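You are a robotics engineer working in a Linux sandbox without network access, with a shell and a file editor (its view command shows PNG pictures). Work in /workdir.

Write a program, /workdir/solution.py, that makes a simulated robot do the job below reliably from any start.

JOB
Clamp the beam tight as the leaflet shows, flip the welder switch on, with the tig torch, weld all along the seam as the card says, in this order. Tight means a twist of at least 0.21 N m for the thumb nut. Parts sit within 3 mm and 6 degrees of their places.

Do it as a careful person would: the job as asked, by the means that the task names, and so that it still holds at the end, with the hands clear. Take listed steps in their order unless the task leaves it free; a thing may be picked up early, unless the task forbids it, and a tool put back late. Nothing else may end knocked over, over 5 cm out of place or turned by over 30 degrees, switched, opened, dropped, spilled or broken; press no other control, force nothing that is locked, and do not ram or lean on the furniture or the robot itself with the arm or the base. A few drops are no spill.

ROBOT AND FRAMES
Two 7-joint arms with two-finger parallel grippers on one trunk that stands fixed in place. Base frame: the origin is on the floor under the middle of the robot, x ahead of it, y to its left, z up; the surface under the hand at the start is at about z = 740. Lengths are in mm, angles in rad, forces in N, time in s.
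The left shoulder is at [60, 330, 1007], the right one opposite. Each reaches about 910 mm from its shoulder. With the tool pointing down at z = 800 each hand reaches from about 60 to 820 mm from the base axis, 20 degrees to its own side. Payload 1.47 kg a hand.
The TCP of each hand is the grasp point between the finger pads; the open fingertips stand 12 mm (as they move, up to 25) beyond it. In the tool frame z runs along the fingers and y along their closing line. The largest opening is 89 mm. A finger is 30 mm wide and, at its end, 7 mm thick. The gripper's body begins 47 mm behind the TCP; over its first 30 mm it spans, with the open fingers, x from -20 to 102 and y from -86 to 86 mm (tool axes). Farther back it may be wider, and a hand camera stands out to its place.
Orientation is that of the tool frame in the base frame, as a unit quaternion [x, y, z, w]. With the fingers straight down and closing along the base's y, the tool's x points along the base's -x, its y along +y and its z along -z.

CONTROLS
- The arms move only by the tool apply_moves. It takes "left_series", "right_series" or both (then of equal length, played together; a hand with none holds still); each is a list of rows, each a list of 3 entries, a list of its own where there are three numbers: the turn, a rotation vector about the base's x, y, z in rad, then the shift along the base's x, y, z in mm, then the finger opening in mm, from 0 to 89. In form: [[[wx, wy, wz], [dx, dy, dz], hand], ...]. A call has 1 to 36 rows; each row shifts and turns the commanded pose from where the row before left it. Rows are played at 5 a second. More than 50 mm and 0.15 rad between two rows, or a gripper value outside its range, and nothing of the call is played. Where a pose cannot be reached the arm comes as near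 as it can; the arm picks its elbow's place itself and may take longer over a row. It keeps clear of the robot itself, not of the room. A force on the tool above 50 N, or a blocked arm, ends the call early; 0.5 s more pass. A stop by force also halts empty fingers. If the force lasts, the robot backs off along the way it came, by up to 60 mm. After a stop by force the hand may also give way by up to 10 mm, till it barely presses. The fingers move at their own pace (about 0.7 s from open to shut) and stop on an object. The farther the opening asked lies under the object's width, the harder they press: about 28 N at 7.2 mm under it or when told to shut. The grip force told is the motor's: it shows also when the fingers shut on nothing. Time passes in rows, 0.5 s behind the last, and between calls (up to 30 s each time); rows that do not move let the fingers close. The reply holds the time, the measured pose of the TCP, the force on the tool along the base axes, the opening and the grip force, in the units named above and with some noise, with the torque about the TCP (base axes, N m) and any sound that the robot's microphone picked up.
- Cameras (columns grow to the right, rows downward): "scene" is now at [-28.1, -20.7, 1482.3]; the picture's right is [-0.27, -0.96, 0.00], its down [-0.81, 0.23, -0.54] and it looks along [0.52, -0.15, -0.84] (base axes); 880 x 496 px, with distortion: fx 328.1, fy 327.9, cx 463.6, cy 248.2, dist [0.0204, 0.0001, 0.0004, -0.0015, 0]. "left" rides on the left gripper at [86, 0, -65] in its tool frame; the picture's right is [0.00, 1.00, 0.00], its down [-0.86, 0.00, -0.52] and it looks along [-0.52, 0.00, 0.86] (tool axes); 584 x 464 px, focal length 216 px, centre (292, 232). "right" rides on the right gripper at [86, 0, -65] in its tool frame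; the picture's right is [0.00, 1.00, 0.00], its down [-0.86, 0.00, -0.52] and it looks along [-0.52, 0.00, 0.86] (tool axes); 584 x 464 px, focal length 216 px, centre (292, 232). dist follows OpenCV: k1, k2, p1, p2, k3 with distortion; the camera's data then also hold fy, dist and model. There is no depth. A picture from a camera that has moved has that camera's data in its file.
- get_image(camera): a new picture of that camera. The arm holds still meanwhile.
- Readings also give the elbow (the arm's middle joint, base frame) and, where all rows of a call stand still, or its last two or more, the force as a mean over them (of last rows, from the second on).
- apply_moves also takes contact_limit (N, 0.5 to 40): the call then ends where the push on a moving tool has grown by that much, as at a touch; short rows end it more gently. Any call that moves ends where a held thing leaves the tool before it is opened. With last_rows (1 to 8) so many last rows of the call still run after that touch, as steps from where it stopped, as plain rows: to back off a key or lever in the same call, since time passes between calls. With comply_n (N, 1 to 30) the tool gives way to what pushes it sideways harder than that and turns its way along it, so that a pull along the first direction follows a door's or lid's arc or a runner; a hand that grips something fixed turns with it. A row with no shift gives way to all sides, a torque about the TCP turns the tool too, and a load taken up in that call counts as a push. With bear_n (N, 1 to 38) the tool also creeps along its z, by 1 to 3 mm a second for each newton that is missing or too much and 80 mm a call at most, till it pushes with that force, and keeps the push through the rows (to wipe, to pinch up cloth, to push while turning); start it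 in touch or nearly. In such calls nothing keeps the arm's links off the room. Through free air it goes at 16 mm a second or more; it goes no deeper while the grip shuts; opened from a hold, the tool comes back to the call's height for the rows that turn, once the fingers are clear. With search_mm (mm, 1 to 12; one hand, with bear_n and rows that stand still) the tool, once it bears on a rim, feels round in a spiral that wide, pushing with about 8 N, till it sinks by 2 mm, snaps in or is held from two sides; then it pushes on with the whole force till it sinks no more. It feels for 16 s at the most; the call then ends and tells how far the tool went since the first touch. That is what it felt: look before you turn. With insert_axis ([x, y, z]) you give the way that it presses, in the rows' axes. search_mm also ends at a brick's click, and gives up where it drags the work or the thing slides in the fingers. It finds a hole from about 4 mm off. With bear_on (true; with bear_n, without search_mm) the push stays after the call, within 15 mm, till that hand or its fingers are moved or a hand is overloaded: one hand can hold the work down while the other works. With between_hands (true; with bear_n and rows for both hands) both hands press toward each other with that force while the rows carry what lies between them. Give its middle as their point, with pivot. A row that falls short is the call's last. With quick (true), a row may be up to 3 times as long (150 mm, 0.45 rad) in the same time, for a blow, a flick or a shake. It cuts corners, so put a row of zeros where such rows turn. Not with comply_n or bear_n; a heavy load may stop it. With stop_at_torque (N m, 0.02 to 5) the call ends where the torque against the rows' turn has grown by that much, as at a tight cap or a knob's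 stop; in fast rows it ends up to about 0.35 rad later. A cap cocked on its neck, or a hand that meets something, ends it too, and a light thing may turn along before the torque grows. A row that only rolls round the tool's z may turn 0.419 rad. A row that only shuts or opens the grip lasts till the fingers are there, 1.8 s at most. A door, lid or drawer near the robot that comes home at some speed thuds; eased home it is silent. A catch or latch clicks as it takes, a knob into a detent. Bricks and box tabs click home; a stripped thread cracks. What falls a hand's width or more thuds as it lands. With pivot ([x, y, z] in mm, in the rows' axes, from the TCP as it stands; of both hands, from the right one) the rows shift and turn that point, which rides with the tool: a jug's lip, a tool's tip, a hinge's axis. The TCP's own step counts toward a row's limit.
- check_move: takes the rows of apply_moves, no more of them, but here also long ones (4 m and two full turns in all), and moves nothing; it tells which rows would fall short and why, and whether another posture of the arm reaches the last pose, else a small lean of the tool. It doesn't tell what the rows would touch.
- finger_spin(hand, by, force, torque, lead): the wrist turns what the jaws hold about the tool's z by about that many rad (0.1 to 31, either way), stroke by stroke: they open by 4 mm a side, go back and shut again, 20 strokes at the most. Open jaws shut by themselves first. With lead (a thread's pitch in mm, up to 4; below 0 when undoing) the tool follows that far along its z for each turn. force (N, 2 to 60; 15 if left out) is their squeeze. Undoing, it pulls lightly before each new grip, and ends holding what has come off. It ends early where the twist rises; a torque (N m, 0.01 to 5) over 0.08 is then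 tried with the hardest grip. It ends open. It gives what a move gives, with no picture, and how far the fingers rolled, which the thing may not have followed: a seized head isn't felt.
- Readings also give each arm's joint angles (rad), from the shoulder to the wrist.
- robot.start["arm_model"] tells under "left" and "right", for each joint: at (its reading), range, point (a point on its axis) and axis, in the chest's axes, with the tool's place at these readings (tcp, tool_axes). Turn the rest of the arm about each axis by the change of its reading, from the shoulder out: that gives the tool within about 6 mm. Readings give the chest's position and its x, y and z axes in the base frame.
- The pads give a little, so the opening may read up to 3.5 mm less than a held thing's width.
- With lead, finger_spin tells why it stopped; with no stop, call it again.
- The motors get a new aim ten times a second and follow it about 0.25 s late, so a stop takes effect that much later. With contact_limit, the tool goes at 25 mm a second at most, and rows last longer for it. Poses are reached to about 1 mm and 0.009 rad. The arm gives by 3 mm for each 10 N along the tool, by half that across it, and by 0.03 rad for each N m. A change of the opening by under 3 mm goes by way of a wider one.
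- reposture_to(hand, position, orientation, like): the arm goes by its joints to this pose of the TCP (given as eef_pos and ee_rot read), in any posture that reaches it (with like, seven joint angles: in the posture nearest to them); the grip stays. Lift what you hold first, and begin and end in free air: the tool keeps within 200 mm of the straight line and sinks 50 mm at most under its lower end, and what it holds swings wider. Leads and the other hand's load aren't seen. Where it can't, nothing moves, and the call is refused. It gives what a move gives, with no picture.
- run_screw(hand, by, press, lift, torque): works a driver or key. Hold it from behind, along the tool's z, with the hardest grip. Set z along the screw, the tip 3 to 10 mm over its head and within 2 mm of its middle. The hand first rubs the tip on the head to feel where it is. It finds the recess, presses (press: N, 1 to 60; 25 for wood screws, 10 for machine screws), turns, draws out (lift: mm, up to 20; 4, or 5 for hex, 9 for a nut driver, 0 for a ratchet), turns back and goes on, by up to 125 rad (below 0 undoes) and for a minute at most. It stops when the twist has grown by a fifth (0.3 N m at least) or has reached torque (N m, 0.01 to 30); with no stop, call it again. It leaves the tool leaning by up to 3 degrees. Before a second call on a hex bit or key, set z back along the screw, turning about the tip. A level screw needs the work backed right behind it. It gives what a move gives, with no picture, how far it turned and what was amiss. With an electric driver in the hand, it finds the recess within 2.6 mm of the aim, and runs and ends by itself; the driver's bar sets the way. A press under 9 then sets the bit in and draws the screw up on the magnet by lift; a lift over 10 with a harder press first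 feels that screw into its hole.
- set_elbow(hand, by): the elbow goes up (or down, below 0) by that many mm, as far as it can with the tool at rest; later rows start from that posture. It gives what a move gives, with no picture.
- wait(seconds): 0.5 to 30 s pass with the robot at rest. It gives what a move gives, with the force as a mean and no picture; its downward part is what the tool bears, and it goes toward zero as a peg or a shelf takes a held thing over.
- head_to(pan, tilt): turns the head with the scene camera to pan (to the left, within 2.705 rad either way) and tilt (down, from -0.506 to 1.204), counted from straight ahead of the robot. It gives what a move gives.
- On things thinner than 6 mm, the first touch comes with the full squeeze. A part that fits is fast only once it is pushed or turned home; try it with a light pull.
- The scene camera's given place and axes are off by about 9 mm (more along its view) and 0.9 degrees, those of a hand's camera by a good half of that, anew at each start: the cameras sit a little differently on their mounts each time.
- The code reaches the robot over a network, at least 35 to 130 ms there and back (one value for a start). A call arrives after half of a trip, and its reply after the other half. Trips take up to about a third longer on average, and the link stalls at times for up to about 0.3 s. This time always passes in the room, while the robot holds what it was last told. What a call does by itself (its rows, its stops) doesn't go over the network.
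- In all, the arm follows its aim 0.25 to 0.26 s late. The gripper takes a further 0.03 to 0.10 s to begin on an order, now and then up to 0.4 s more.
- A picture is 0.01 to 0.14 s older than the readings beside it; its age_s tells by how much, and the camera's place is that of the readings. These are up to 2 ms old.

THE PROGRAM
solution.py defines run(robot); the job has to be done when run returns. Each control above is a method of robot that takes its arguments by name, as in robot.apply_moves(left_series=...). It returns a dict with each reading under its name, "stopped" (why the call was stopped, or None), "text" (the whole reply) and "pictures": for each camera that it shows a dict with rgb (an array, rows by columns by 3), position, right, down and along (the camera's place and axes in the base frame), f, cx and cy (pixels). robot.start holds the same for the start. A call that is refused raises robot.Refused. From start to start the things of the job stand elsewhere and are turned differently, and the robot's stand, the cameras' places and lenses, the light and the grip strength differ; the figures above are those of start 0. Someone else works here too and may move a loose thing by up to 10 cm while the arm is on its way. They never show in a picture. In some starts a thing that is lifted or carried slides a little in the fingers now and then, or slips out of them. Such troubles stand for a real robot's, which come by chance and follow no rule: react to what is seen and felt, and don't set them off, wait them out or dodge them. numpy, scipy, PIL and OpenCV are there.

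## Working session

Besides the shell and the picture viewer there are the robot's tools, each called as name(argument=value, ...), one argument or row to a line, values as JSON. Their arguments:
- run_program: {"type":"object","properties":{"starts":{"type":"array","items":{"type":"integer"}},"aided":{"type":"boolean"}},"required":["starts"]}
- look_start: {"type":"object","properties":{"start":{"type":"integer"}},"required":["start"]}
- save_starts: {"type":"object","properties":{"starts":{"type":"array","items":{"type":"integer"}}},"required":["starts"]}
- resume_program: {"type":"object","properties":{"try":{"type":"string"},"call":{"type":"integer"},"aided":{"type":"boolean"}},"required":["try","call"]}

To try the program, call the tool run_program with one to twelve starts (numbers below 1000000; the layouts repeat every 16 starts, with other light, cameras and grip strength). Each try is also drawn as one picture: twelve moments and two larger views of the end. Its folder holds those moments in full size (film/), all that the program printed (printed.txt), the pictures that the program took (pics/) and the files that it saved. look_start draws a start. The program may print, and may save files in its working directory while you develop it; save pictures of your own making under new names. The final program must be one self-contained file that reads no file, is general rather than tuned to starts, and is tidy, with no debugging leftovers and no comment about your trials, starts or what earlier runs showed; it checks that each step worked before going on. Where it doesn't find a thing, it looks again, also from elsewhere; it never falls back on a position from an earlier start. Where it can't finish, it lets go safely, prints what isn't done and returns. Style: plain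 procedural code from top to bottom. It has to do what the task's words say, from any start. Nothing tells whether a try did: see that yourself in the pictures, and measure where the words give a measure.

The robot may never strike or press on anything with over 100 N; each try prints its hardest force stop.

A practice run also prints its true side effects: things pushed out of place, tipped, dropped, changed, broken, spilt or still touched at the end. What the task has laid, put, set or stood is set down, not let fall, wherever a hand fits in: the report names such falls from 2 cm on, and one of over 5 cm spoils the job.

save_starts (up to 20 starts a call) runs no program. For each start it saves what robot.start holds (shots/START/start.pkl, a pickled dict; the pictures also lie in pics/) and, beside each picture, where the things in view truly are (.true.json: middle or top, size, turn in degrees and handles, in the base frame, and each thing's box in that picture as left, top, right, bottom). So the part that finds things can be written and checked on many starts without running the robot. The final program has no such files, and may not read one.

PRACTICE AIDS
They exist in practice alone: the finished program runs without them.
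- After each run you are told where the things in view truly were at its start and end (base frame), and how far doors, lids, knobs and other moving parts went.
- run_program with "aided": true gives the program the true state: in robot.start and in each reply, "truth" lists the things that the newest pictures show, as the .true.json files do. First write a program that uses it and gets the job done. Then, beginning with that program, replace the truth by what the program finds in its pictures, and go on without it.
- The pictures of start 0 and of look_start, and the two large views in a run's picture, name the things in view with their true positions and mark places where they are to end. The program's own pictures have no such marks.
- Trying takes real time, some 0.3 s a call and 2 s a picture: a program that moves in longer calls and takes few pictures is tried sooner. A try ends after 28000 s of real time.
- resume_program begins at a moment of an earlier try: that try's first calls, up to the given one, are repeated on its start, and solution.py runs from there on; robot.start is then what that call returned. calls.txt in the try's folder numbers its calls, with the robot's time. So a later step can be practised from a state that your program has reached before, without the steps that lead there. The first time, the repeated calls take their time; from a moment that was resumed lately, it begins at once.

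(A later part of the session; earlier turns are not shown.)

```bash
cd /workdir && cat src/04_plan.py src/05_vision.py
```

```text
# ---------------------------------------------------------------- reach and clearance

def shoulder(hand):
    return np.array(S.arm[hand]["point"][0]) + S.chest


def bearing(hand, places):
    away = np.asarray(places) - shoulder(hand)
    return np.arctan2(away[..., 1], away[..., 0])


def arm_chain(hand, angles):
    """For rows of joint angles: the tool's poses, and a point and the axis of each joint."""
    arm = S.arm[hand]
    link = np.tile(pose(S.chest), (len(angles), 1, 1))
    points, axes = [], []
    for joint in range(7):
        point, axis = np.array(arm["point"][joint]), np.array(arm["axis"][joint])
        points.append(link[:, :3, :3] @ point + link[:, :3, 3])
        axes.append(link[:, :3, :3] @ axis)
        swing = np.tile(np.eye(4), (len(angles), 1, 1))
        swing[:, :3, :3] = Rotation.from_rotvec(np.outer(angles[:, joint] - arm["at"][joint], axis)).as_matrix()
        swing[:, :3, 3] = point - swing[:, :3, :3] @ point
        link = link @ swing
    at_rest = pose(arm["tcp"])
    at_rest[:3, :3] = np.array(arm["tool_axes"]).T
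    return link @ at_rest, np.stack(points, 1), np.stack(axes, 1)


def postures(hand, goals):
    """Elbow-up joint angles for each pose, and a cost that is infinite where they don't reach it."""
    goals = np.array(goals).reshape(-1, 4, 4)
    angles = np.tile([0, 0.3, 0, 1.9, 0, 1.0, 0], (len(goals), 1))
    angles[:, 0] = S.arm[hand]["axis"][0][2] * bearing(hand, goals[:, :3, 3] - 247 * goals[:, :3, 2])
    free = [0, 1, 3, 4, 5]
    for _ in range(22):
        reached, points, axes = arm_chain(hand, angles)
        error = np.c_[(goals - reached)[:, :3, 3] / 300, (goals - reached)[:, :3, 2]]
        slopes = np.concatenate([np.cross(axes, reached[:, None, :3, 3] - points) / 300,
                                 np.cross(axes, reached[:, None, :3, 2])], 2)[:, free]
        change = np.linalg.solve(slopes @ slopes.transpose(0, 2, 1) + 1e-3 * np.eye(5), slopes @ error[..., None])
        angles[:, free] += change[..., 0] / np.maximum(1, np.abs(change).max(1) / 0.35)
    twist = (np.cross(reached[:, :3, 0], goals[:, :3, 0]) * axes[:, 6]).sum(1)
    angles[:, 6] = np.arctan2(twist, (reached[:, :3, 0] * goals[:, :3, 0]).sum(1))
    stretch = length(points[:, 5] - points[:, 0])
    limits = np.array(S.arm[hand]["range"])
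    good = ((length(error) < 3e-3) & (stretch < 641) & (stretch > 175) & (angles[:, 5] > 0.2)
            & (np.abs(angles[:, 6]) < 2.8) & (angles > limits[:, 0] + 0.06).all(1) & (angles < limits[:, 1] - 0.06).all(1))
    excess = np.c_[(stretch - 600) / 25, (245 - stretch) / 50, (np.abs(angles[:, 6]) - 2.2) / 0.5,
                   (np.abs(angles[:, 4]) - 0.7) / 0.6, (0.45 - angles[:, 5]) / 0.15]
    return angles, np.where(good, (np.maximum(excess, 0) ** 2).sum(1) + 0.02 * np.abs(angles[:, 6]), np.inf)


def hand_boxes(opening):
    """One half (y >= 0) of the gripper as boxes in the tool frame: low corners, high corners."""
    pad, tip = opening / 2, finger_length(opening)
    boxes = np.array([[-15, pad, tip - 21, 15, pad + 7, tip],
                      [-15, pad, tip - 38, 15, pad + 14, tip - 21],
                      [-18, pad, -47, 18, pad + 30, tip - 38],
                      [-20, 0, -77, 40, pad + 42, -47],
                      [40, 0, -77, 102, 30, -47],
                      [-42, 0, -250, 102, 66, -77]])
    return boxes[:, :3], boxes[:, 3:]


def body(kind):
    """The boxes that a thing fills, each as its middle and its size."""
    if kind == "torch":
        return np.array([[(0, 0, 0), (170, 20, 20)], [(94, 0, -12), (32, 16, 91)]], float)
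    return np.array([[(0, 0, 0), SIZE[kind]]], float)


def points_of(part):
    return np.concatenate([filled_box(part.pose @ pose(middle), size) for middle, size in body(part.kind)])


def obstacles(ignored=None):
    """Points of everything on the bench but the given part."""
    return np.concatenate(list(S.fixtures.values()) + [points_of(part) for part in S.parts if part is not ignored])


def gap_to_box(points, low, high):
    outside = np.maximum(low - points, points - high)
    return (length(np.maximum(outside, 0)) + np.minimum(outside.max(1), 0)).min(initial=99.0)


def clearance(goal, opening, points):
    """The least distance between the gripper at that pose and the points."""
    local = (points - goal[:3, 3]) @ goal[:3, :3]
    local[:, 1] = np.abs(local[:, 1])
    local = local[(local[:, 1] < 140) & (local[:, 2] < 80) & (np.abs(local[:, 0] - 30) < 125)]
    return min(gap_to_box(local, low, high) for low, high in zip(*hand_boxes(opening)))


def room_round(kind, frame, points):
    """The least distance between a thing at that pose and the points."""
    local = mapped(inverse(frame), points)
    return min(gap_to_box(local, middle - size / 2, middle + size / 2) for middle, size in body(kind))


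def pose_costs(hand, goals, opening, points, room):
    """How awkward each pose is: for the arm, and for want of that much room round the gripper."""
    costs = postures(hand, goals)[1]
    for index in np.flatnonzero(np.isfinite(costs)):
        gap = clearance(goals[index], opening, points)
        costs[index] += 3 * max(0, 1 - gap / room) ** 2 + 4 * (gap < 0) if gap > -3 else np.inf
    return costs


def lean_and_heading(frame):
    """A tool pose as its lean from straight down (a rotation vector) and its turn about the vertical."""
    axis = np.cross(-UP, frame[:3, 2])
    lean = axis * math.atan2(length(axis), -frame[2, 2]) / max(length(axis), 1e-9)
    return lean, yaw_of(pose(turn=-lean) @ frame @ FINGERS_DOWN)


def winding(hand, frames, rolls):
    """The hand's heading at these poses and wrist angles, counted on over full turns (up to a constant)."""
    return bearing(hand, frames[..., :3, 3]) - np.dot(S.arm[hand]["axis"][6], S.arm[hand]["tool_axes"][2]) * rolls


def way_between(hand, start, end):
    """Poses from start to end that turn the hand the way round that its wrist allows."""
    (lean_a, heading_a), (lean_b, heading_b) = lean_and_heading(start), lean_and_heading(end)
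    rolls = postures(hand, [start, end])[0][:, 6]
    rolls[0] = joints(hand)[6] + wrapped(rolls[0] - joints(hand)[6])
    rough = np.diff(winding(hand, np.array([start, end]), rolls))[0]
    spin = rough + wrapped(heading_b - heading_a - rough)
    shift = end[:3, 3] - start[:3, 3]
    count = max(1, math.ceil(length(shift) / 30), math.ceil((abs(spin) + length(lean_b - lean_a)) / 0.135))
    return [pose(start[:3, 3] + share * shift, lean_a + share * (lean_b - lean_a))
            @ pose(turn=(heading_a + share * spin) * UP) @ FINGERS_DOWN for share in np.arange(1, count + 1) / count]


def raised(hand, frame, height):
    """The pose lifted to at least that height over the bench, and drawn in as far as the arm needs."""
    lifted = shifted(frame, max(0, S.jig[2, 3] + height - frame[2, 3]) * UP)
    angle = bearing(hand, frame[:3, 3])
    pulls = np.arange(0, 120, 8)
    options = [shifted(lifted, -pull * np.array([math.cos(angle), math.sin(angle), 0])) for pull in pulls]
    return options[np.argmin(postures(hand, options)[1] + pulls / 10)]


# ---------------------------------------------------------------- longer moves

def swing_to(hand, goal):
    """Go by the joints to a pose in free air, ending with the elbow up. True if the robot did."""
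    try:
        command("reposture_to", hand=hand, position=goal[:3, 3].tolist(), like=postures(hand, goal)[0][0].tolist(),
                orientation=Rotation.from_matrix(goal[:3, :3]).as_quat().tolist())
    except S.robot.Refused:
        return False
    S.aim[hand] = tool(hand)
    return not S.now["stopped"]


def travel(hand, goal, opening):
    """Take the empty hand to a pose over the bench, where it has that opening. True if it got there."""
    park(OTHER[hand])
    was_parked, S.parked[hand] = S.parked[hand], False
    direct, points = way_between(hand, S.aim[hand], goal), obstacles()
    if (not was_parked and len(direct) <= 12 and abs(joints(hand)[2]) < 0.6 and np.isfinite(postures(hand, direct)[1]).all()
            and min(clearance(frame, gap, points) for frame in direct for gap in (width(hand), opening)) > 15):
        S.opening[hand] = opening
        if play(hand, direct):
            return True
    height = 340 if was_parked else 190
    play(hand, [raised(hand, S.aim[hand], height)])
    above = raised(hand, goal, height)
    S.opening[hand] = opening
    return (swing_to(hand, above) or play(hand, way_between(hand, S.aim[hand], above))) and play(hand, [goal])


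def park(hand):
    """Take the empty hand up and out to its own side."""
    if S.parked[hand]:
        return
    play(hand, [raised(hand, S.aim[hand], 340)])
    angle = 1.2 * SIDE[hand]
    place = shoulder(hand) + [400 * math.cos(angle), 400 * math.sin(angle), 100]
    aside = pose(place, (angle + math.pi) * UP) @ FINGERS_DOWN
    if not (swing_to(hand, aside) or play(hand, way_between(hand, S.aim[hand], aside))):
        raise RuntimeError(f"the {hand} arm can't be taken aside")
    S.parked[hand] = True


def viewpoint(hand, target, distance, heading):
    """A pose the arm can take from which its camera has the target well in view, or None."""
    upright = pose(turn=heading * UP) @ FINGERS_DOWN
    eye = target - distance * np.array([0.26 * math.cos(heading), 0.26 * math.sin(heading), -0.966])
    upright[:3, 3] = eye - upright[:3, :3] @ CAMERA_ON_TOOL[:3, 3]
    angle = bearing(hand, target)
    inward = np.array([math.sin(angle), -math.cos(angle), 0])
    changes = np.array(list(itertools.product(np.arange(-0.3, 0.8, 0.1), (0, -0.4, 0.4, -0.8, 0.8))))
    options = [turned(turned(upright, spin * UP, target), lean * inward, target) for lean, spin in changes]
    costs = pose_costs(hand, options, WIDE_OPEN, obstacles(), 45) + np.abs(changes) @ [2, 1]
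    return options[costs.argmin()] if costs.min() < 6 else None
# ---------------------------------------------------------------- pictures

def make_view(camera, picture):
    """A picture as a pinhole view, with a mask of the pixels that the gripper leaves free."""
    rgb = np.asarray(picture["rgb"])
    focal, centre = float(picture["f"]), np.array([picture["cx"], picture["cy"]], float) - 0.5
    if "dist" in picture:
        ideal = np.array([[focal, 0, centre[0]], [0, focal, centre[1]], [0, 0, 1]])
        real = ideal + np.diag([0, picture["fy"] - focal, 0])
        rgb = cv2.undistort(rgb, real, np.array(picture["dist"], float), None, ideal)
    given = np.eye(4)
    given[:3] = np.array([picture[key] for key in ("right", "down", "along", "position")], float).T
    if camera in HANDS:
        given[:3, 3] += tool_reading(camera)[:3, 3] - (given @ inverse(CAMERA_ON_TOOL))[:3, 3]
    view = SimpleNamespace(camera=camera, rgb=rgb.astype(np.float32), focal=focal, centre=centre, given=given,
                           free=np.ones(rgb.shape[:2], np.uint8))
    if camera in HANDS:
        view.tool, view.opening = given @ inverse(CAMERA_ON_TOOL), width(camera)
        mask_gripper(view)
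    return view


def mask_gripper(view):
    view.free[:430], view.free[430:] = 1, 0
    for (low, high), side in itertools.product(list(zip(*hand_boxes(view.opening)))[:3], (-1, 1)):
        box = (corners(high - low) + (low + high) / 2) * [1, side, 1]
        box[box[:, 2] < -46, 2] = -75
        cv2.fillConvexPoly(view.free, cv2.convexHull(project(view, mapped(view.tool, box)).astype(np.int32)), 0)


def eye_of(view):
    return view.given @ S.mount[view.camera]


def project(view, points):
    eye = eye_of(view)
    local = (np.asarray(points, float) - eye[:3, 3]) @ eye[:3, :3]
    return local[..., :2] / np.maximum(local[..., 2:], 1) * view.focal + view.centre


def on_level(view, pixels, height):
    """Where the rays through the pixels meet the level that high over the bench."""
    eye = eye_of(view)
    rays = np.c_[(np.reshape(pixels, (-1, 2)) - view.centre) / view.focal, np.ones(len(pixels))] @ eye[:3, :3].T
    return eye[:3, 3] + rays * (S.jig[2, 3] + height - eye[2, 3]) / np.minimum(rays[:, 2:], -1e-3)


def sampled(image, pixels):
    """The image's values at the pixels, and zero outside it."""
    where = [pixels[..., 1], pixels[..., 0]]
    if image.ndim == 2:
        return map_coordinates(image, where, order=1)
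    return np.stack([map_coordinates(image[..., channel], where, order=1) for channel in range(3)], -1)


def look(hand):
    """Let the hand settle and take a picture with its camera."""
    command("wait", seconds=0.5)
    view = make_view(hand, S.robot.get_image(camera=hand)["pictures"][hand])
    S.aim[hand] = stepped(S.aim[hand], *step_between(tool(hand), view.tool))
    S.bias[hand] = step_between(tool_reading(hand), view.tool)[1]
    return view


def look_at(hand, target, distance, heading):
    """A list with one view of the target from the empty hand; empty where the arm can't get one."""
    goal = viewpoint(hand, target, distance, heading)
    return [look(hand)] if goal is not None and travel(hand, goal, WIDE_OPEN) else []


def tint(rgb, colour):
    """Above zero where the pixels have that colour."""
    red, green, blue = np.moveaxis(rgb, -1, 0)
    total = red + green + blue + 20
    if colour == "blue":
        return (blue - red) / total - 0.13
    if colour == "green":
        return (green - np.maximum(red, blue)) / total - 0.07
    if colour == "red":
        return (red - 2 * green + blue).clip(None, red - green) / total - 0.13
    if colour == "pink":
        return (red - 2 * green + blue).clip(None, red - green) / total - 0.06
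    return (np.minimum(red, green) - blue) / total - 0.2


def mask_of(view, colour):
    return (tint(view.rgb, colour) > 0) & view.free


def blobs(mask, least):
    """The middles of the mask's patches with at least that many pixels."""
    _, _, stats, middles = cv2.connectedComponentsWithStats(mask.astype(np.uint8))
    return middles[1:][stats[1:, cv2.CC_STAT_AREA] >= least]


def outline(view, shape, frame):
    """Points along the outline that a convex shape has in the view, with its outward normals there."""
    pixels = project(view, mapped(frame, shape))
    hull = cv2.convexHull(pixels.astype(np.float32), returnPoints=False)[:, 0]
    following = np.roll(hull, -1)
    sides = pixels[following] - pixels[hull]
    ends = np.cumsum(length(sides))
    along = np.arange(0.7, ends[-1], max(2.0, ends[-1] / 200))
    side = np.searchsorted(ends, along)
    share = ((ends[side] - along) / length(sides)[side])[:, None]
    normals = sides[side][:, ::-1] * [1, -1] / length(sides)[side, None]
    return shape[hull[side]] * share + shape[following[side]] * (1 - share), normals


def edges_near(view, points, normals, frame, colour, span):
    """Where the colour ends, within a span of pixels across each outline point.

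    Returns the points that have such an edge, their normals, the edges' pixels, and how many were in view.
    """
    across = np.arange(-span - 1.5, span + 1.51, 0.25)
    middles = project(view, mapped(frame, points))
    pixels = middles[:, None] + across[:, None] * normals[:, None]
    seen = sampled(view.free, pixels).all(1)
    profile = sampled(view.rgb, pixels)
    slope = gaussian_filter1d(profile, 2, axis=1, order=1, mode="nearest")
    if colour in ("dark", "bright"):
        rise = 150 * slope.mean(-1) / (profile.mean(-1) + 40)
        strength, ending = (rise if colour == "dark" else -rise).clip(0), True
    else:
        inside = tint(profile, colour) > 0
        strength = length(slope * [0.55, 0.77, 0.33])
        ending = maximum_filter1d(np.roll(inside, 1, 1) & ~inside & (across > across[0]), 11, axis=1)
    usable = strength * ending * (np.abs(across) <= span)
    weights = strength ** 3 * (np.abs(across - across[usable.argmax(1), None]) <= 1.5) + 1e-12
    offsets = weights @ across / weights.sum(1)
    found = seen & (usable.max(1) > 1.3)
    return points[found], normals[found], (middles + offsets[:, None] * normals)[found], seen.sum()


def edge_errors(view, edges, frame):
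    """How far, in pixels, the edges lie outside the outline."""
    points, normals, pixels, _ = edges
    return ((pixels - project(view, mapped(frame, points))) * normals).sum(1)
```

```bash
cd /workdir && cat src/06_jig.py src/07_find.py
```

```text
# ---------------------------------------------------------------- the jig and the cameras

def match_locators(view):
    """The jig pose that puts most locators on blue patches of the view, and how many it does."""
    patches = on_level(view, blobs(mask_of(view, "blue"), 6), 20)[:, :2]
    patches = patches[length(patches) < 1300]
    best, pattern = (0, S.jig), np.array(LOCATORS)[:, :2]
    for yaw in np.radians(np.arange(-90, 90, 1.5)) if len(patches) else ():
        spread = pattern @ pose(turn=yaw * UP)[:2, :2].T
        middles = (patches[:, None] - spread).reshape(-1, 2)
        misses = length(middles[:, None, None] + spread[:, None] - patches).min(2)
        scores = (1 - (misses / 16) ** 2).clip(0).sum(1)
        if scores.max() > best[0]:
            best = scores.max(), pose([*middles[scores.argmax()], BENCH_HEIGHT], yaw * UP)
    return best


def best_match(views):
    return max((match_locators(view) for view in views), key=lambda match: match[0])


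def find_jig():
    """Find the jig roughly, in the first pictures or else with the arms aside and the head turned."""
    score, jig = best_match([make_view(camera, picture) for camera, picture in S.now["pictures"].items()])
    for pan in (0, 0.5, -0.5):
        if score > 5.5:
            break
        park("left")
        park("right")
        command("head_to", pan=pan, tilt=0.95)
        score, jig = match_locators(make_view("scene", S.robot.get_image(camera="scene")["pictures"]["scene"]))
    if score <= 5.5:
        raise RuntimeError("the jig isn't in sight")
    set_jig(jig)


def set_jig(jig):
    """Take that pose for the jig, and keep the hands off it and off the leaflet and card that lean back behind it."""
    S.jig = jig
    boxes = [((0, 0, PLATE_TOP), (144, 490, 0))] + [((x, y, 23), (2 * a - 2, 2 * b - 2, 3)) for x, y, a, b in LOCATORS]
    for side in (-1, 1):
        boxes += [((side * STUD_X, 0, 45), (7, 7, 40)), ((side * 62, 0, 31), (12, 37, 22))]
    for z in range(0, 270, 18):
        boxes += [((205 + 0.75 * z, 355, z), (0, 440, 0)), ((236 + 0.75 * z, -60, z), (0, 320, 0))]
    S.fixtures["jig"] = np.concatenate([filled_box(on_jig(*middle), size) for middle, size in boxes])


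def locator_shapes():
    levels = ((PLATE_TOP, 0), (22.3, 0), (25, 2.2))
    return [np.array([(x + i * (a - chamfer), y + j * (b - chamfer), z) for z, chamfer in levels
                      for i in (-1, 1) for j in (-1, 1)]) for x, y, a, b in LOCATORS]


def fit_mounts_and_jig(views):
    """Fit the cameras' seats on the hands and the jig's pose to the locators. Returns the error in pixels."""
    shapes, rough = locator_shapes(), best_match(views[:4])[1]
    spreads = np.array([8, 8, 8, 0.02, 0.02, 0.02] * 2 + [30, 30, 0.1, 2])

    def adopt(values):
        for hand, seat in zip(HANDS, values[:12].reshape(2, 2, 3)):
            S.mount[hand] = pose(*seat)
        return rough @ pose((values[12], values[13], 0), values[14] * UP)

    def patch_errors(values, pairs):
        jig = adopt(values)
        return np.concatenate([project(view, mapped(jig, point)) - patch for view, point, patch in pairs] + [values / spreads])

    def outline_errors(values, found):
        jig, widening = adopt(values), values[15]
        return np.concatenate([edge_errors(view, edges, jig) - widening for view, edges in found] + [values / spreads])

    values = np.zeros(len(spreads))
    for reach in (24, 10):
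        jig, pairs = adopt(values), []
        for view in views:
            patches = blobs(mask_of(view, "blue"), 25)
            for patch, place in zip(patches, on_level(view, patches, 19)):
                point = min((shape.mean(0) for shape in shapes), key=lambda middle: length(mapped(jig, middle) - place))
                if length(mapped(jig, point) - place) < reach:
                    pairs.append((view, point, patch))
        if sum(view.camera == views[-1].camera for view, _, _ in pairs) < 10:
            return math.inf
        values = least_squares(patch_errors, values, args=(pairs,), loss="soft_l1", x_scale=spreads).x
    for span in (3, 1.5):
        jig, found = adopt(values), []
        for view in views:
            mask_gripper(view)
            points, normals = (np.concatenate(part) for part in zip(*(outline(view, shape, jig) for shape in shapes)))
            found.append((view, edges_near(view, points, normals, jig, "blue", span)))
        result = least_squares(outline_errors, values, args=(found,), loss="soft_l1", f_scale=0.3, x_scale=spreads)
        values = result.x
    set_jig(adopt(values))
    return np.median(np.abs(result.fun))


def calibrate(hand, views):
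    """Add views of this hand's half of the jig from all round, which fix the jig's pose and the camera's seat."""
    side, quarter = SIDE[hand], SIDE[hand] * math.pi / 2
    first = ((0, 190, 240, 0), (-70, 290, 290, -quarter), (0, 165, 135, -quarter),
             (130 * side, 60, 310, math.pi), (0, 60, 240, quarter), (0, 165, 135, quarter))
    further = ((0, 200, 260, math.pi), (0, 80, 260, 0), (0, 160, 300, quarter))
    for stations in (first, further):
        for x, y, distance, heading in stations:
            views += look_at(hand, on_jig(x, side * y, 20)[:3, 3], distance, yaw_of(S.jig) + heading)
        if sum(view.camera == hand for view in views) >= 4 and fit_mounts_and_jig(views) < 0.4:
            return
    raise RuntimeError(f"the {hand} camera's pictures of the jig don't agree")
# ---------------------------------------------------------------- finding the parts

def features_of(kind):
    """The convex shapes by whose outlines a thing is known, each with its colour; the main one first."""
    if kind == "tube":
        return [(corners((400, 21, 0)) + 12.5 * UP, "bright")]
    if kind == "nut":
        return [(np.concatenate([ring(14.4, -4.3), ring(14.4, 8.5)]), "red"), (ring(4.2, 8.5), "dark")]
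    if kind == "strap":
        return [(corners(SIZE[kind]), "green"), (ring(4.75, 7), "dark")]
    if kind == "knob":
        return [(np.concatenate([ring(20, 0), ring(20, -8)]), "red")]
    if kind == "torch":
        cup = np.concatenate([ring(5.2, 7.6), ring(7.5, 23.7), ring(7.5, 70)])
        return [(np.concatenate([corners((110, 20, 15)), corners((110, 15, 20))]), "dark"),
                (mapped(pose(TORCH_TIP, (0, -TORCH_RAKE, 0)), cup), "pink")]
    return [(np.concatenate([corners(size) for size in ((50, 25, 20), (50, 23.5, 23.5), (50, 20, 25))]), "dark")]


def fit_outlines(views, features, guess, spreads, spans):
    """Fit the features to the edges of their colours.

    The spreads tell how far the pose may be from the guess: three shifts and three turns, in its own axes.
    Returns the pose, and the share of the main outline in view that has an edge on it.
    """
    scales = np.append(spreads, [0.5] * len(features))

    def placed(values):
        return guess @ pose(*(values * scales)[:6].reshape(2, 3))

    def errors(values, found):
        frame, widening = placed(values), (values * scales)[6:]
        return np.concatenate([edge_errors(view, edges, frame) - widening[k] for k, view, edges in found] + [0.3 * values])

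    values = np.zeros(len(scales))
    for span in spans:
        frame = placed(values)
        found = [(k, view, edges_near(view, *outline(view, shape, frame), frame, colour, span))
                 for k, (shape, colour) in enumerate(features) for view in views]
        for _ in range(4):
            misses = errors(values, found)
            slopes = np.array([errors(values + nudge, found) - misses for nudge in 1e-3 * np.eye(len(values))]) / 1e-3
            weights = 1 / (1 + (4 * misses / span) ** 2)
            weights[-len(values):] = 10
            values -= np.linalg.solve(slopes * weights @ slopes.T, slopes * weights @ misses)
    main = found[:len(views)]
    hits = (np.abs(errors(values, main)[:-len(values)]) < 1).sum()
    return placed(values), hits / max(sum(edges[3] for _, _, edges in main), 20)


def nearest_views(views, place):
    showing = [view for view in views if sampled(view.free, project(view, [place]))[0]]
    return sorted(showing, key=lambda view: length(view.given[:3, 3] - place))[:4]


def fit_part(views, kind, guess):
    """The pose near the guess, at its height, that fits the nearest views best, and how well it does (0 to 1)."""
    views = nearest_views(views, guess[:3, 3])
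    if not views:
        return guess, 0.0
    round_part = kind in ("nut", "knob")
    return fit_outlines(views, features_of(kind), guess, (10, 10, 0, 0, 0, 0 if round_part else 0.6), (6, 4, 2))


def on_bench(places):
    """Whether the places lie on the stretch of bench round the jig, in front of the leaflet and the card."""
    local = mapped(inverse(S.jig), places)
    return (local[..., 0] > -275) & (local[..., 0] < 235) & (np.abs(local[..., 1]) < 590)


def ground_height(x, y):
    """How high over the bench a loose part would rest at these places of the jig's frame."""
    has_beam = sum(part.kind == "tube" and part.done for part in S.parts) == 2
    return np.maximum(PLATE_TOP * ((abs(x) < 72) & (abs(y) < 245)), has_beam * BEAM_TOP * ((abs(x) < 26) & (abs(y) < 226)))


def map_from_above(views, colour, height):
    """The views laid together as a map, that high over the ground: its cells' places, and how much they have the colour."""
    x, y = np.meshgrid(*[np.arange(-200, 201) * MAP_CELL] * 2)
    places = mapped(S.jig, np.stack([x, y, ground_height(x, y) + height], -1))
    total, weight = np.zeros(x.shape), np.full(x.shape, 1e-3)
    for view in views:
        pixels = project(view, places)
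        seen = sampled(view.free, pixels).astype(float)
        if colour in ("bright", "dark"):
            shade = np.log(sampled(cv2.blur(view.rgb[..., 2], (2, 2)), pixels + 0.5) + 30)
            if colour == "dark":
                shade = -np.log(sampled(view.rgb.max(2), pixels) + 30)
            shade -= cv2.blur(shade * seen, (31, 31)) / (cv2.blur(seen, (31, 31)) + 1e-6)
        else:
            shade = sampled(1.0 * mask_of(view, colour), pixels)
        trust = seen * on_bench(places) * (300 / length(places - view.given[:3, 3])).clip(0, 1.3) ** 4
        total, weight = total + trust * shade, weight + trust
    return places, (total / weight).astype(np.float32)


def tube_guesses(views):
    """Poses of the long bright bands on the map."""
    _, shades = map_from_above(views, "bright", 25)
    middle, bands = len(shades) // 2, []
    for degrees in range(-90, 90, 2):
        swing = cv2.getRotationMatrix2D((middle, middle), degrees, 1)
        shade = cv2.warpAffine(shades, swing, shades.shape)
        top, flank = cv2.blur(shade, (5, 5)), cv2.blur(shade, (5, 1))
        ridge = (top - np.maximum(np.roll(flank, 5, 0), np.roll(flank, -5, 0))).clip(-0.1, 0.15)
        band = uniform_filter1d(ridge, round(SIZE["tube"][0] / MAP_CELL), axis=1)
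        for line, column in np.argwhere((band == cv2.dilate(band, np.ones((15, 151)))) & (band > 0.06)):
            x, y = (cv2.invertAffineTransform(swing) @ [column, line, 1] - middle) * MAP_CELL
            guess = on_jig(x, y, ground_height(x, y) + 12.5, math.radians(degrees))
            if on_bench(mapped(guess, corners((340, 0, 0)))).all():
                bands.append((band[line, column], guess))
    return distinct(bands, "tube")[:4]


def snap_to_edges(views, place):
    """How much of a run-off piece's outline can be laid on a dark patch's rim near that place, and at which pose.

    The worst of its two ends and its sides counts.
    """
    shape, best = features_of("run-off piece")[0][0], (0, None)
    shifts, views = filled_box(np.eye(4), (54, 54, 0), 2.5), nearest_views(views, place)
    for yaw in np.radians(range(0, 180, 10)) if views else ():
        frame, rim, in_view = pose(place, yaw * UP), 0, 0
        for view in views:
            points, normals = outline(view, shape, frame)
            some = np.linspace(0, len(points) - 1, 24).astype(int)
            pixels = project(view, mapped(frame, points[some]) + shifts[:, None])
            across = normals[some] * (1 + 400 / length(view.given[:3, 3] - place))
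            inner, outer = (sampled(view.rgb[..., 1], pixels + side * across) for side in (-1, 1))
            seen, stretches = 1.0 * sampled(view.free, pixels), np.trunc(points[some, :1] / 24.9) == [-1, 0, 1]
            rim += (seen * (10 * (outer - inner) / (inner + 30)).clip(0, 1)) @ stretches
            in_view += seen @ stretches
        support = (rim / np.maximum(in_view, 5)).min(1)
        if support.max() > best[0]:
            best = support.max(), shifted(frame, shifts[support > support.max() - 0.02].mean(0))
    return best


def small_part_guesses(views, kind):
    """Poses of the spots on the map that stand out most by the part's colour."""
    places, shades = map_from_above(views, features_of(kind)[0][1], SIZE[kind][2] / 2)
    spots = cv2.GaussianBlur(shades, (0, 0), 3.5) - cv2.GaussianBlur(shades, (0, 0), 9)
    peaks = (spots == cv2.dilate(spots, np.ones((11, 11)))) & (spots > 0.04)
    best = places[peaks][np.argsort(-spots[peaks])[:24]]
    if kind == "run-off piece":
        heels = mapped(S.jig, [(-62, 0, 25), (62, 0, 25)])
        snaps = [snap_to_edges(views, place) for place in best]
        return [frame for support, frame in snaps if support > 0.65 and length(heels - frame[:3, 3]).min() > 25]
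    return [pose(place, yaw * UP) for place in best for yaw in np.radians(range(0, 180, 180 if kind == "nut" else 45))]


def overlap(one, other, kind):
    """Whether two poses are too near each other to be those of two parts."""
    offset = mapped(inverse(one), other[:3, 3])
    return abs(offset[1]) < 20 and abs(offset[0]) < max(20, SIZE[kind][0] / 2)


def distinct(scored, kind):
    """The poses of (score, pose) pairs, best first, without those that overlap a better one."""
    kept = []
    for _, frame in sorted(scored, key=lambda pair: -pair[0]):
        if not any(overlap(other, frame, kind) for other in kept):
            kept.append(frame)
    return kept


def sightings(views, kind):
    """The poses of the parts of that kind that the views show on the jig's side of the torch, best first."""
    guesses = tube_guesses(views) if kind == "tube" else small_part_guesses(views, kind)
    fits = [fit_part(views, kind, guess) for guess in guesses if in_jig(guess)[1] > in_jig(S.torch.pose)[1] + 20]
    return distinct([(score, frame) for frame, score in fits if score > 0.55], kind)


def nearer_hand(place):
    return min(HANDS, key=lambda hand: length(place - shoulder(hand)) + 200 * S.parked[hand])


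def more_views(near=None):
    """Views taken one after another: of the place where a thing was last, then of the whole bench."""
    stations = [] if near is None else [(near, 310, math.pi), (near, 260, math.pi / 2)]
    for heading in (math.pi, math.pi / 2):
        stations += [(on_jig(x, y, 15)[:3, 3], 320, heading)
                     for x, y in ((50, 390), (-150, 0), (-130, 390), (130, 40), (-60, -260))]
    for target, distance, heading in stations:
        yield from look_at(nearer_hand(target), target, distance, yaw_of(S.jig) + heading)


def search(what, finder, views, near=None):
    """What the finder makes of the views; while that is nothing, views from elsewhere are added to them."""
    found, further = finder(views) if views else None, more_views(near)
    while found is None:
        views.append(next(further, None))
        if views[-1] is None:
            raise RuntimeError(f"{what} can't be found")
        found = finder(views)
    return found


def find_pair(views, kind):
    found = sightings(views, kind)
    return found[:2] if len(found) >= 2 else None


def find_again(part):
    """Look for a part that isn't where it was thought to be."""
    twin = next(other for other in S.parts if other.kind == part.kind and other is not part)
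    last = part.pose[:3, 3] * [1, 1, 0] + (S.jig[2, 3] + 15) * UP

    def finder(views):
        found = [frame for frame in sightings(views, part.kind) if not overlap(twin.pose, frame, part.kind)]
        return found[0] if found and len(views) > 1 else None

    part.pose = search(f"a {part.kind}", finder, [], last)


def find_switch(views):
    """The pose of the red disc under the switch's bar, known by the yellow box all round it."""
    guesses = []
    for view in views:
        for place in on_level(view, blobs(mask_of(view, "red"), 80), KNOB_FOOT + 5):
            box = sampled(view.rgb, project(view, ring(33, -9) + place))
            if on_bench(place) and (tint(box, "yellow") > 0).mean() > 0.5:
                guesses.append((-length(view.given[:3, 3] - place), pose(place - 5 * UP)))
    fits = [fit_part(views, "knob", guess) for guess in distinct(guesses, "nut")]
    return next((frame for frame, score in fits if score > 0.35), None)


def find_torch(views):
    """The pose of the torch, known by its pink cup and the dark handle that leads from it over the yellow rest."""
    cup = mapped(pose(TORCH_TIP, (0, -TORCH_RAKE, 0)), 17 * UP)
    handle, guesses = np.outer(np.arange(-48, 49, 4), [1, 0, 0]), []
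    for view in views:
        places = on_level(view, blobs(mask_of(view, "pink"), 25), TORCH_REST + cup[2])
        dark = cv2.blur((view.rgb.max(2) < 0.8 * np.median(view.rgb[:280].max(2))) * 1.0 * view.free, (15, 15))
        yellow = cv2.blur(1.0 * mask_of(view, "yellow"), (15, 15))
        for place in places[on_bench(places)]:
            options = [pose(place, yaw * UP) @ pose(-cup) for yaw in np.radians(np.arange(360))]
            lines = np.array([mapped(option, handle) for option in options])
            scores = sampled(dark, project(view, lines)).mean(1) * sampled(yellow, project(view, lines - 73 * UP)).mean(1)
            if scores.max() > 0.15:
                guesses.append(options[scores.argmax()])
    fits = [fit_part(views, "torch", guess) for guess in guesses]
    frame, score = max(fits, key=lambda fit: fit[1], default=(None, 0))
    return frame if score > 0.55 else None


def set_switch(knob):
    S.switch = SimpleNamespace(kind="switch", pose=shifted(knob, SIZE["switch"][2] / 2 * UP), done=False)
    S.parts.append(S.switch)
    S.fixtures["switch box"] = filled_box(shifted(knob, -26 * UP), (96, 84, 44))


def set_torch(frame):
    S.torch = SimpleNamespace(kind="torch", pose=frame, done=False)
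    S.parts.append(S.torch)
    S.fixtures["torch rest"] = np.concatenate([filled_box(frame @ pose((x, 0, -37)), (6, 30, 78)) for x in (-48, 48)])


def survey():
    """Find the jig, the welder's switch, the torch and the eight loose parts."""
    find_jig()
    views = []
    calibrate("right", views)
    views += look_at("right", on_jig(-120, -400, 60)[:3, 3], 240, yaw_of(S.jig) + math.pi)
    set_switch(search("the welder's switch", find_switch, views))
    set_torch(search("the torch", find_torch, views))
    calibrate("left", views)
    views += look_at("left", on_jig(50, 390, 15)[:3, 3], 320, yaw_of(S.jig) + math.pi)
    for kind in ("nut", "strap", "run-off piece", "tube"):
        pair = search(f"the second {kind}", lambda views, kind=kind: find_pair(views, kind), views)
        S.parts += [SimpleNamespace(kind=kind, pose=frame, done=False) for frame in pair]
```

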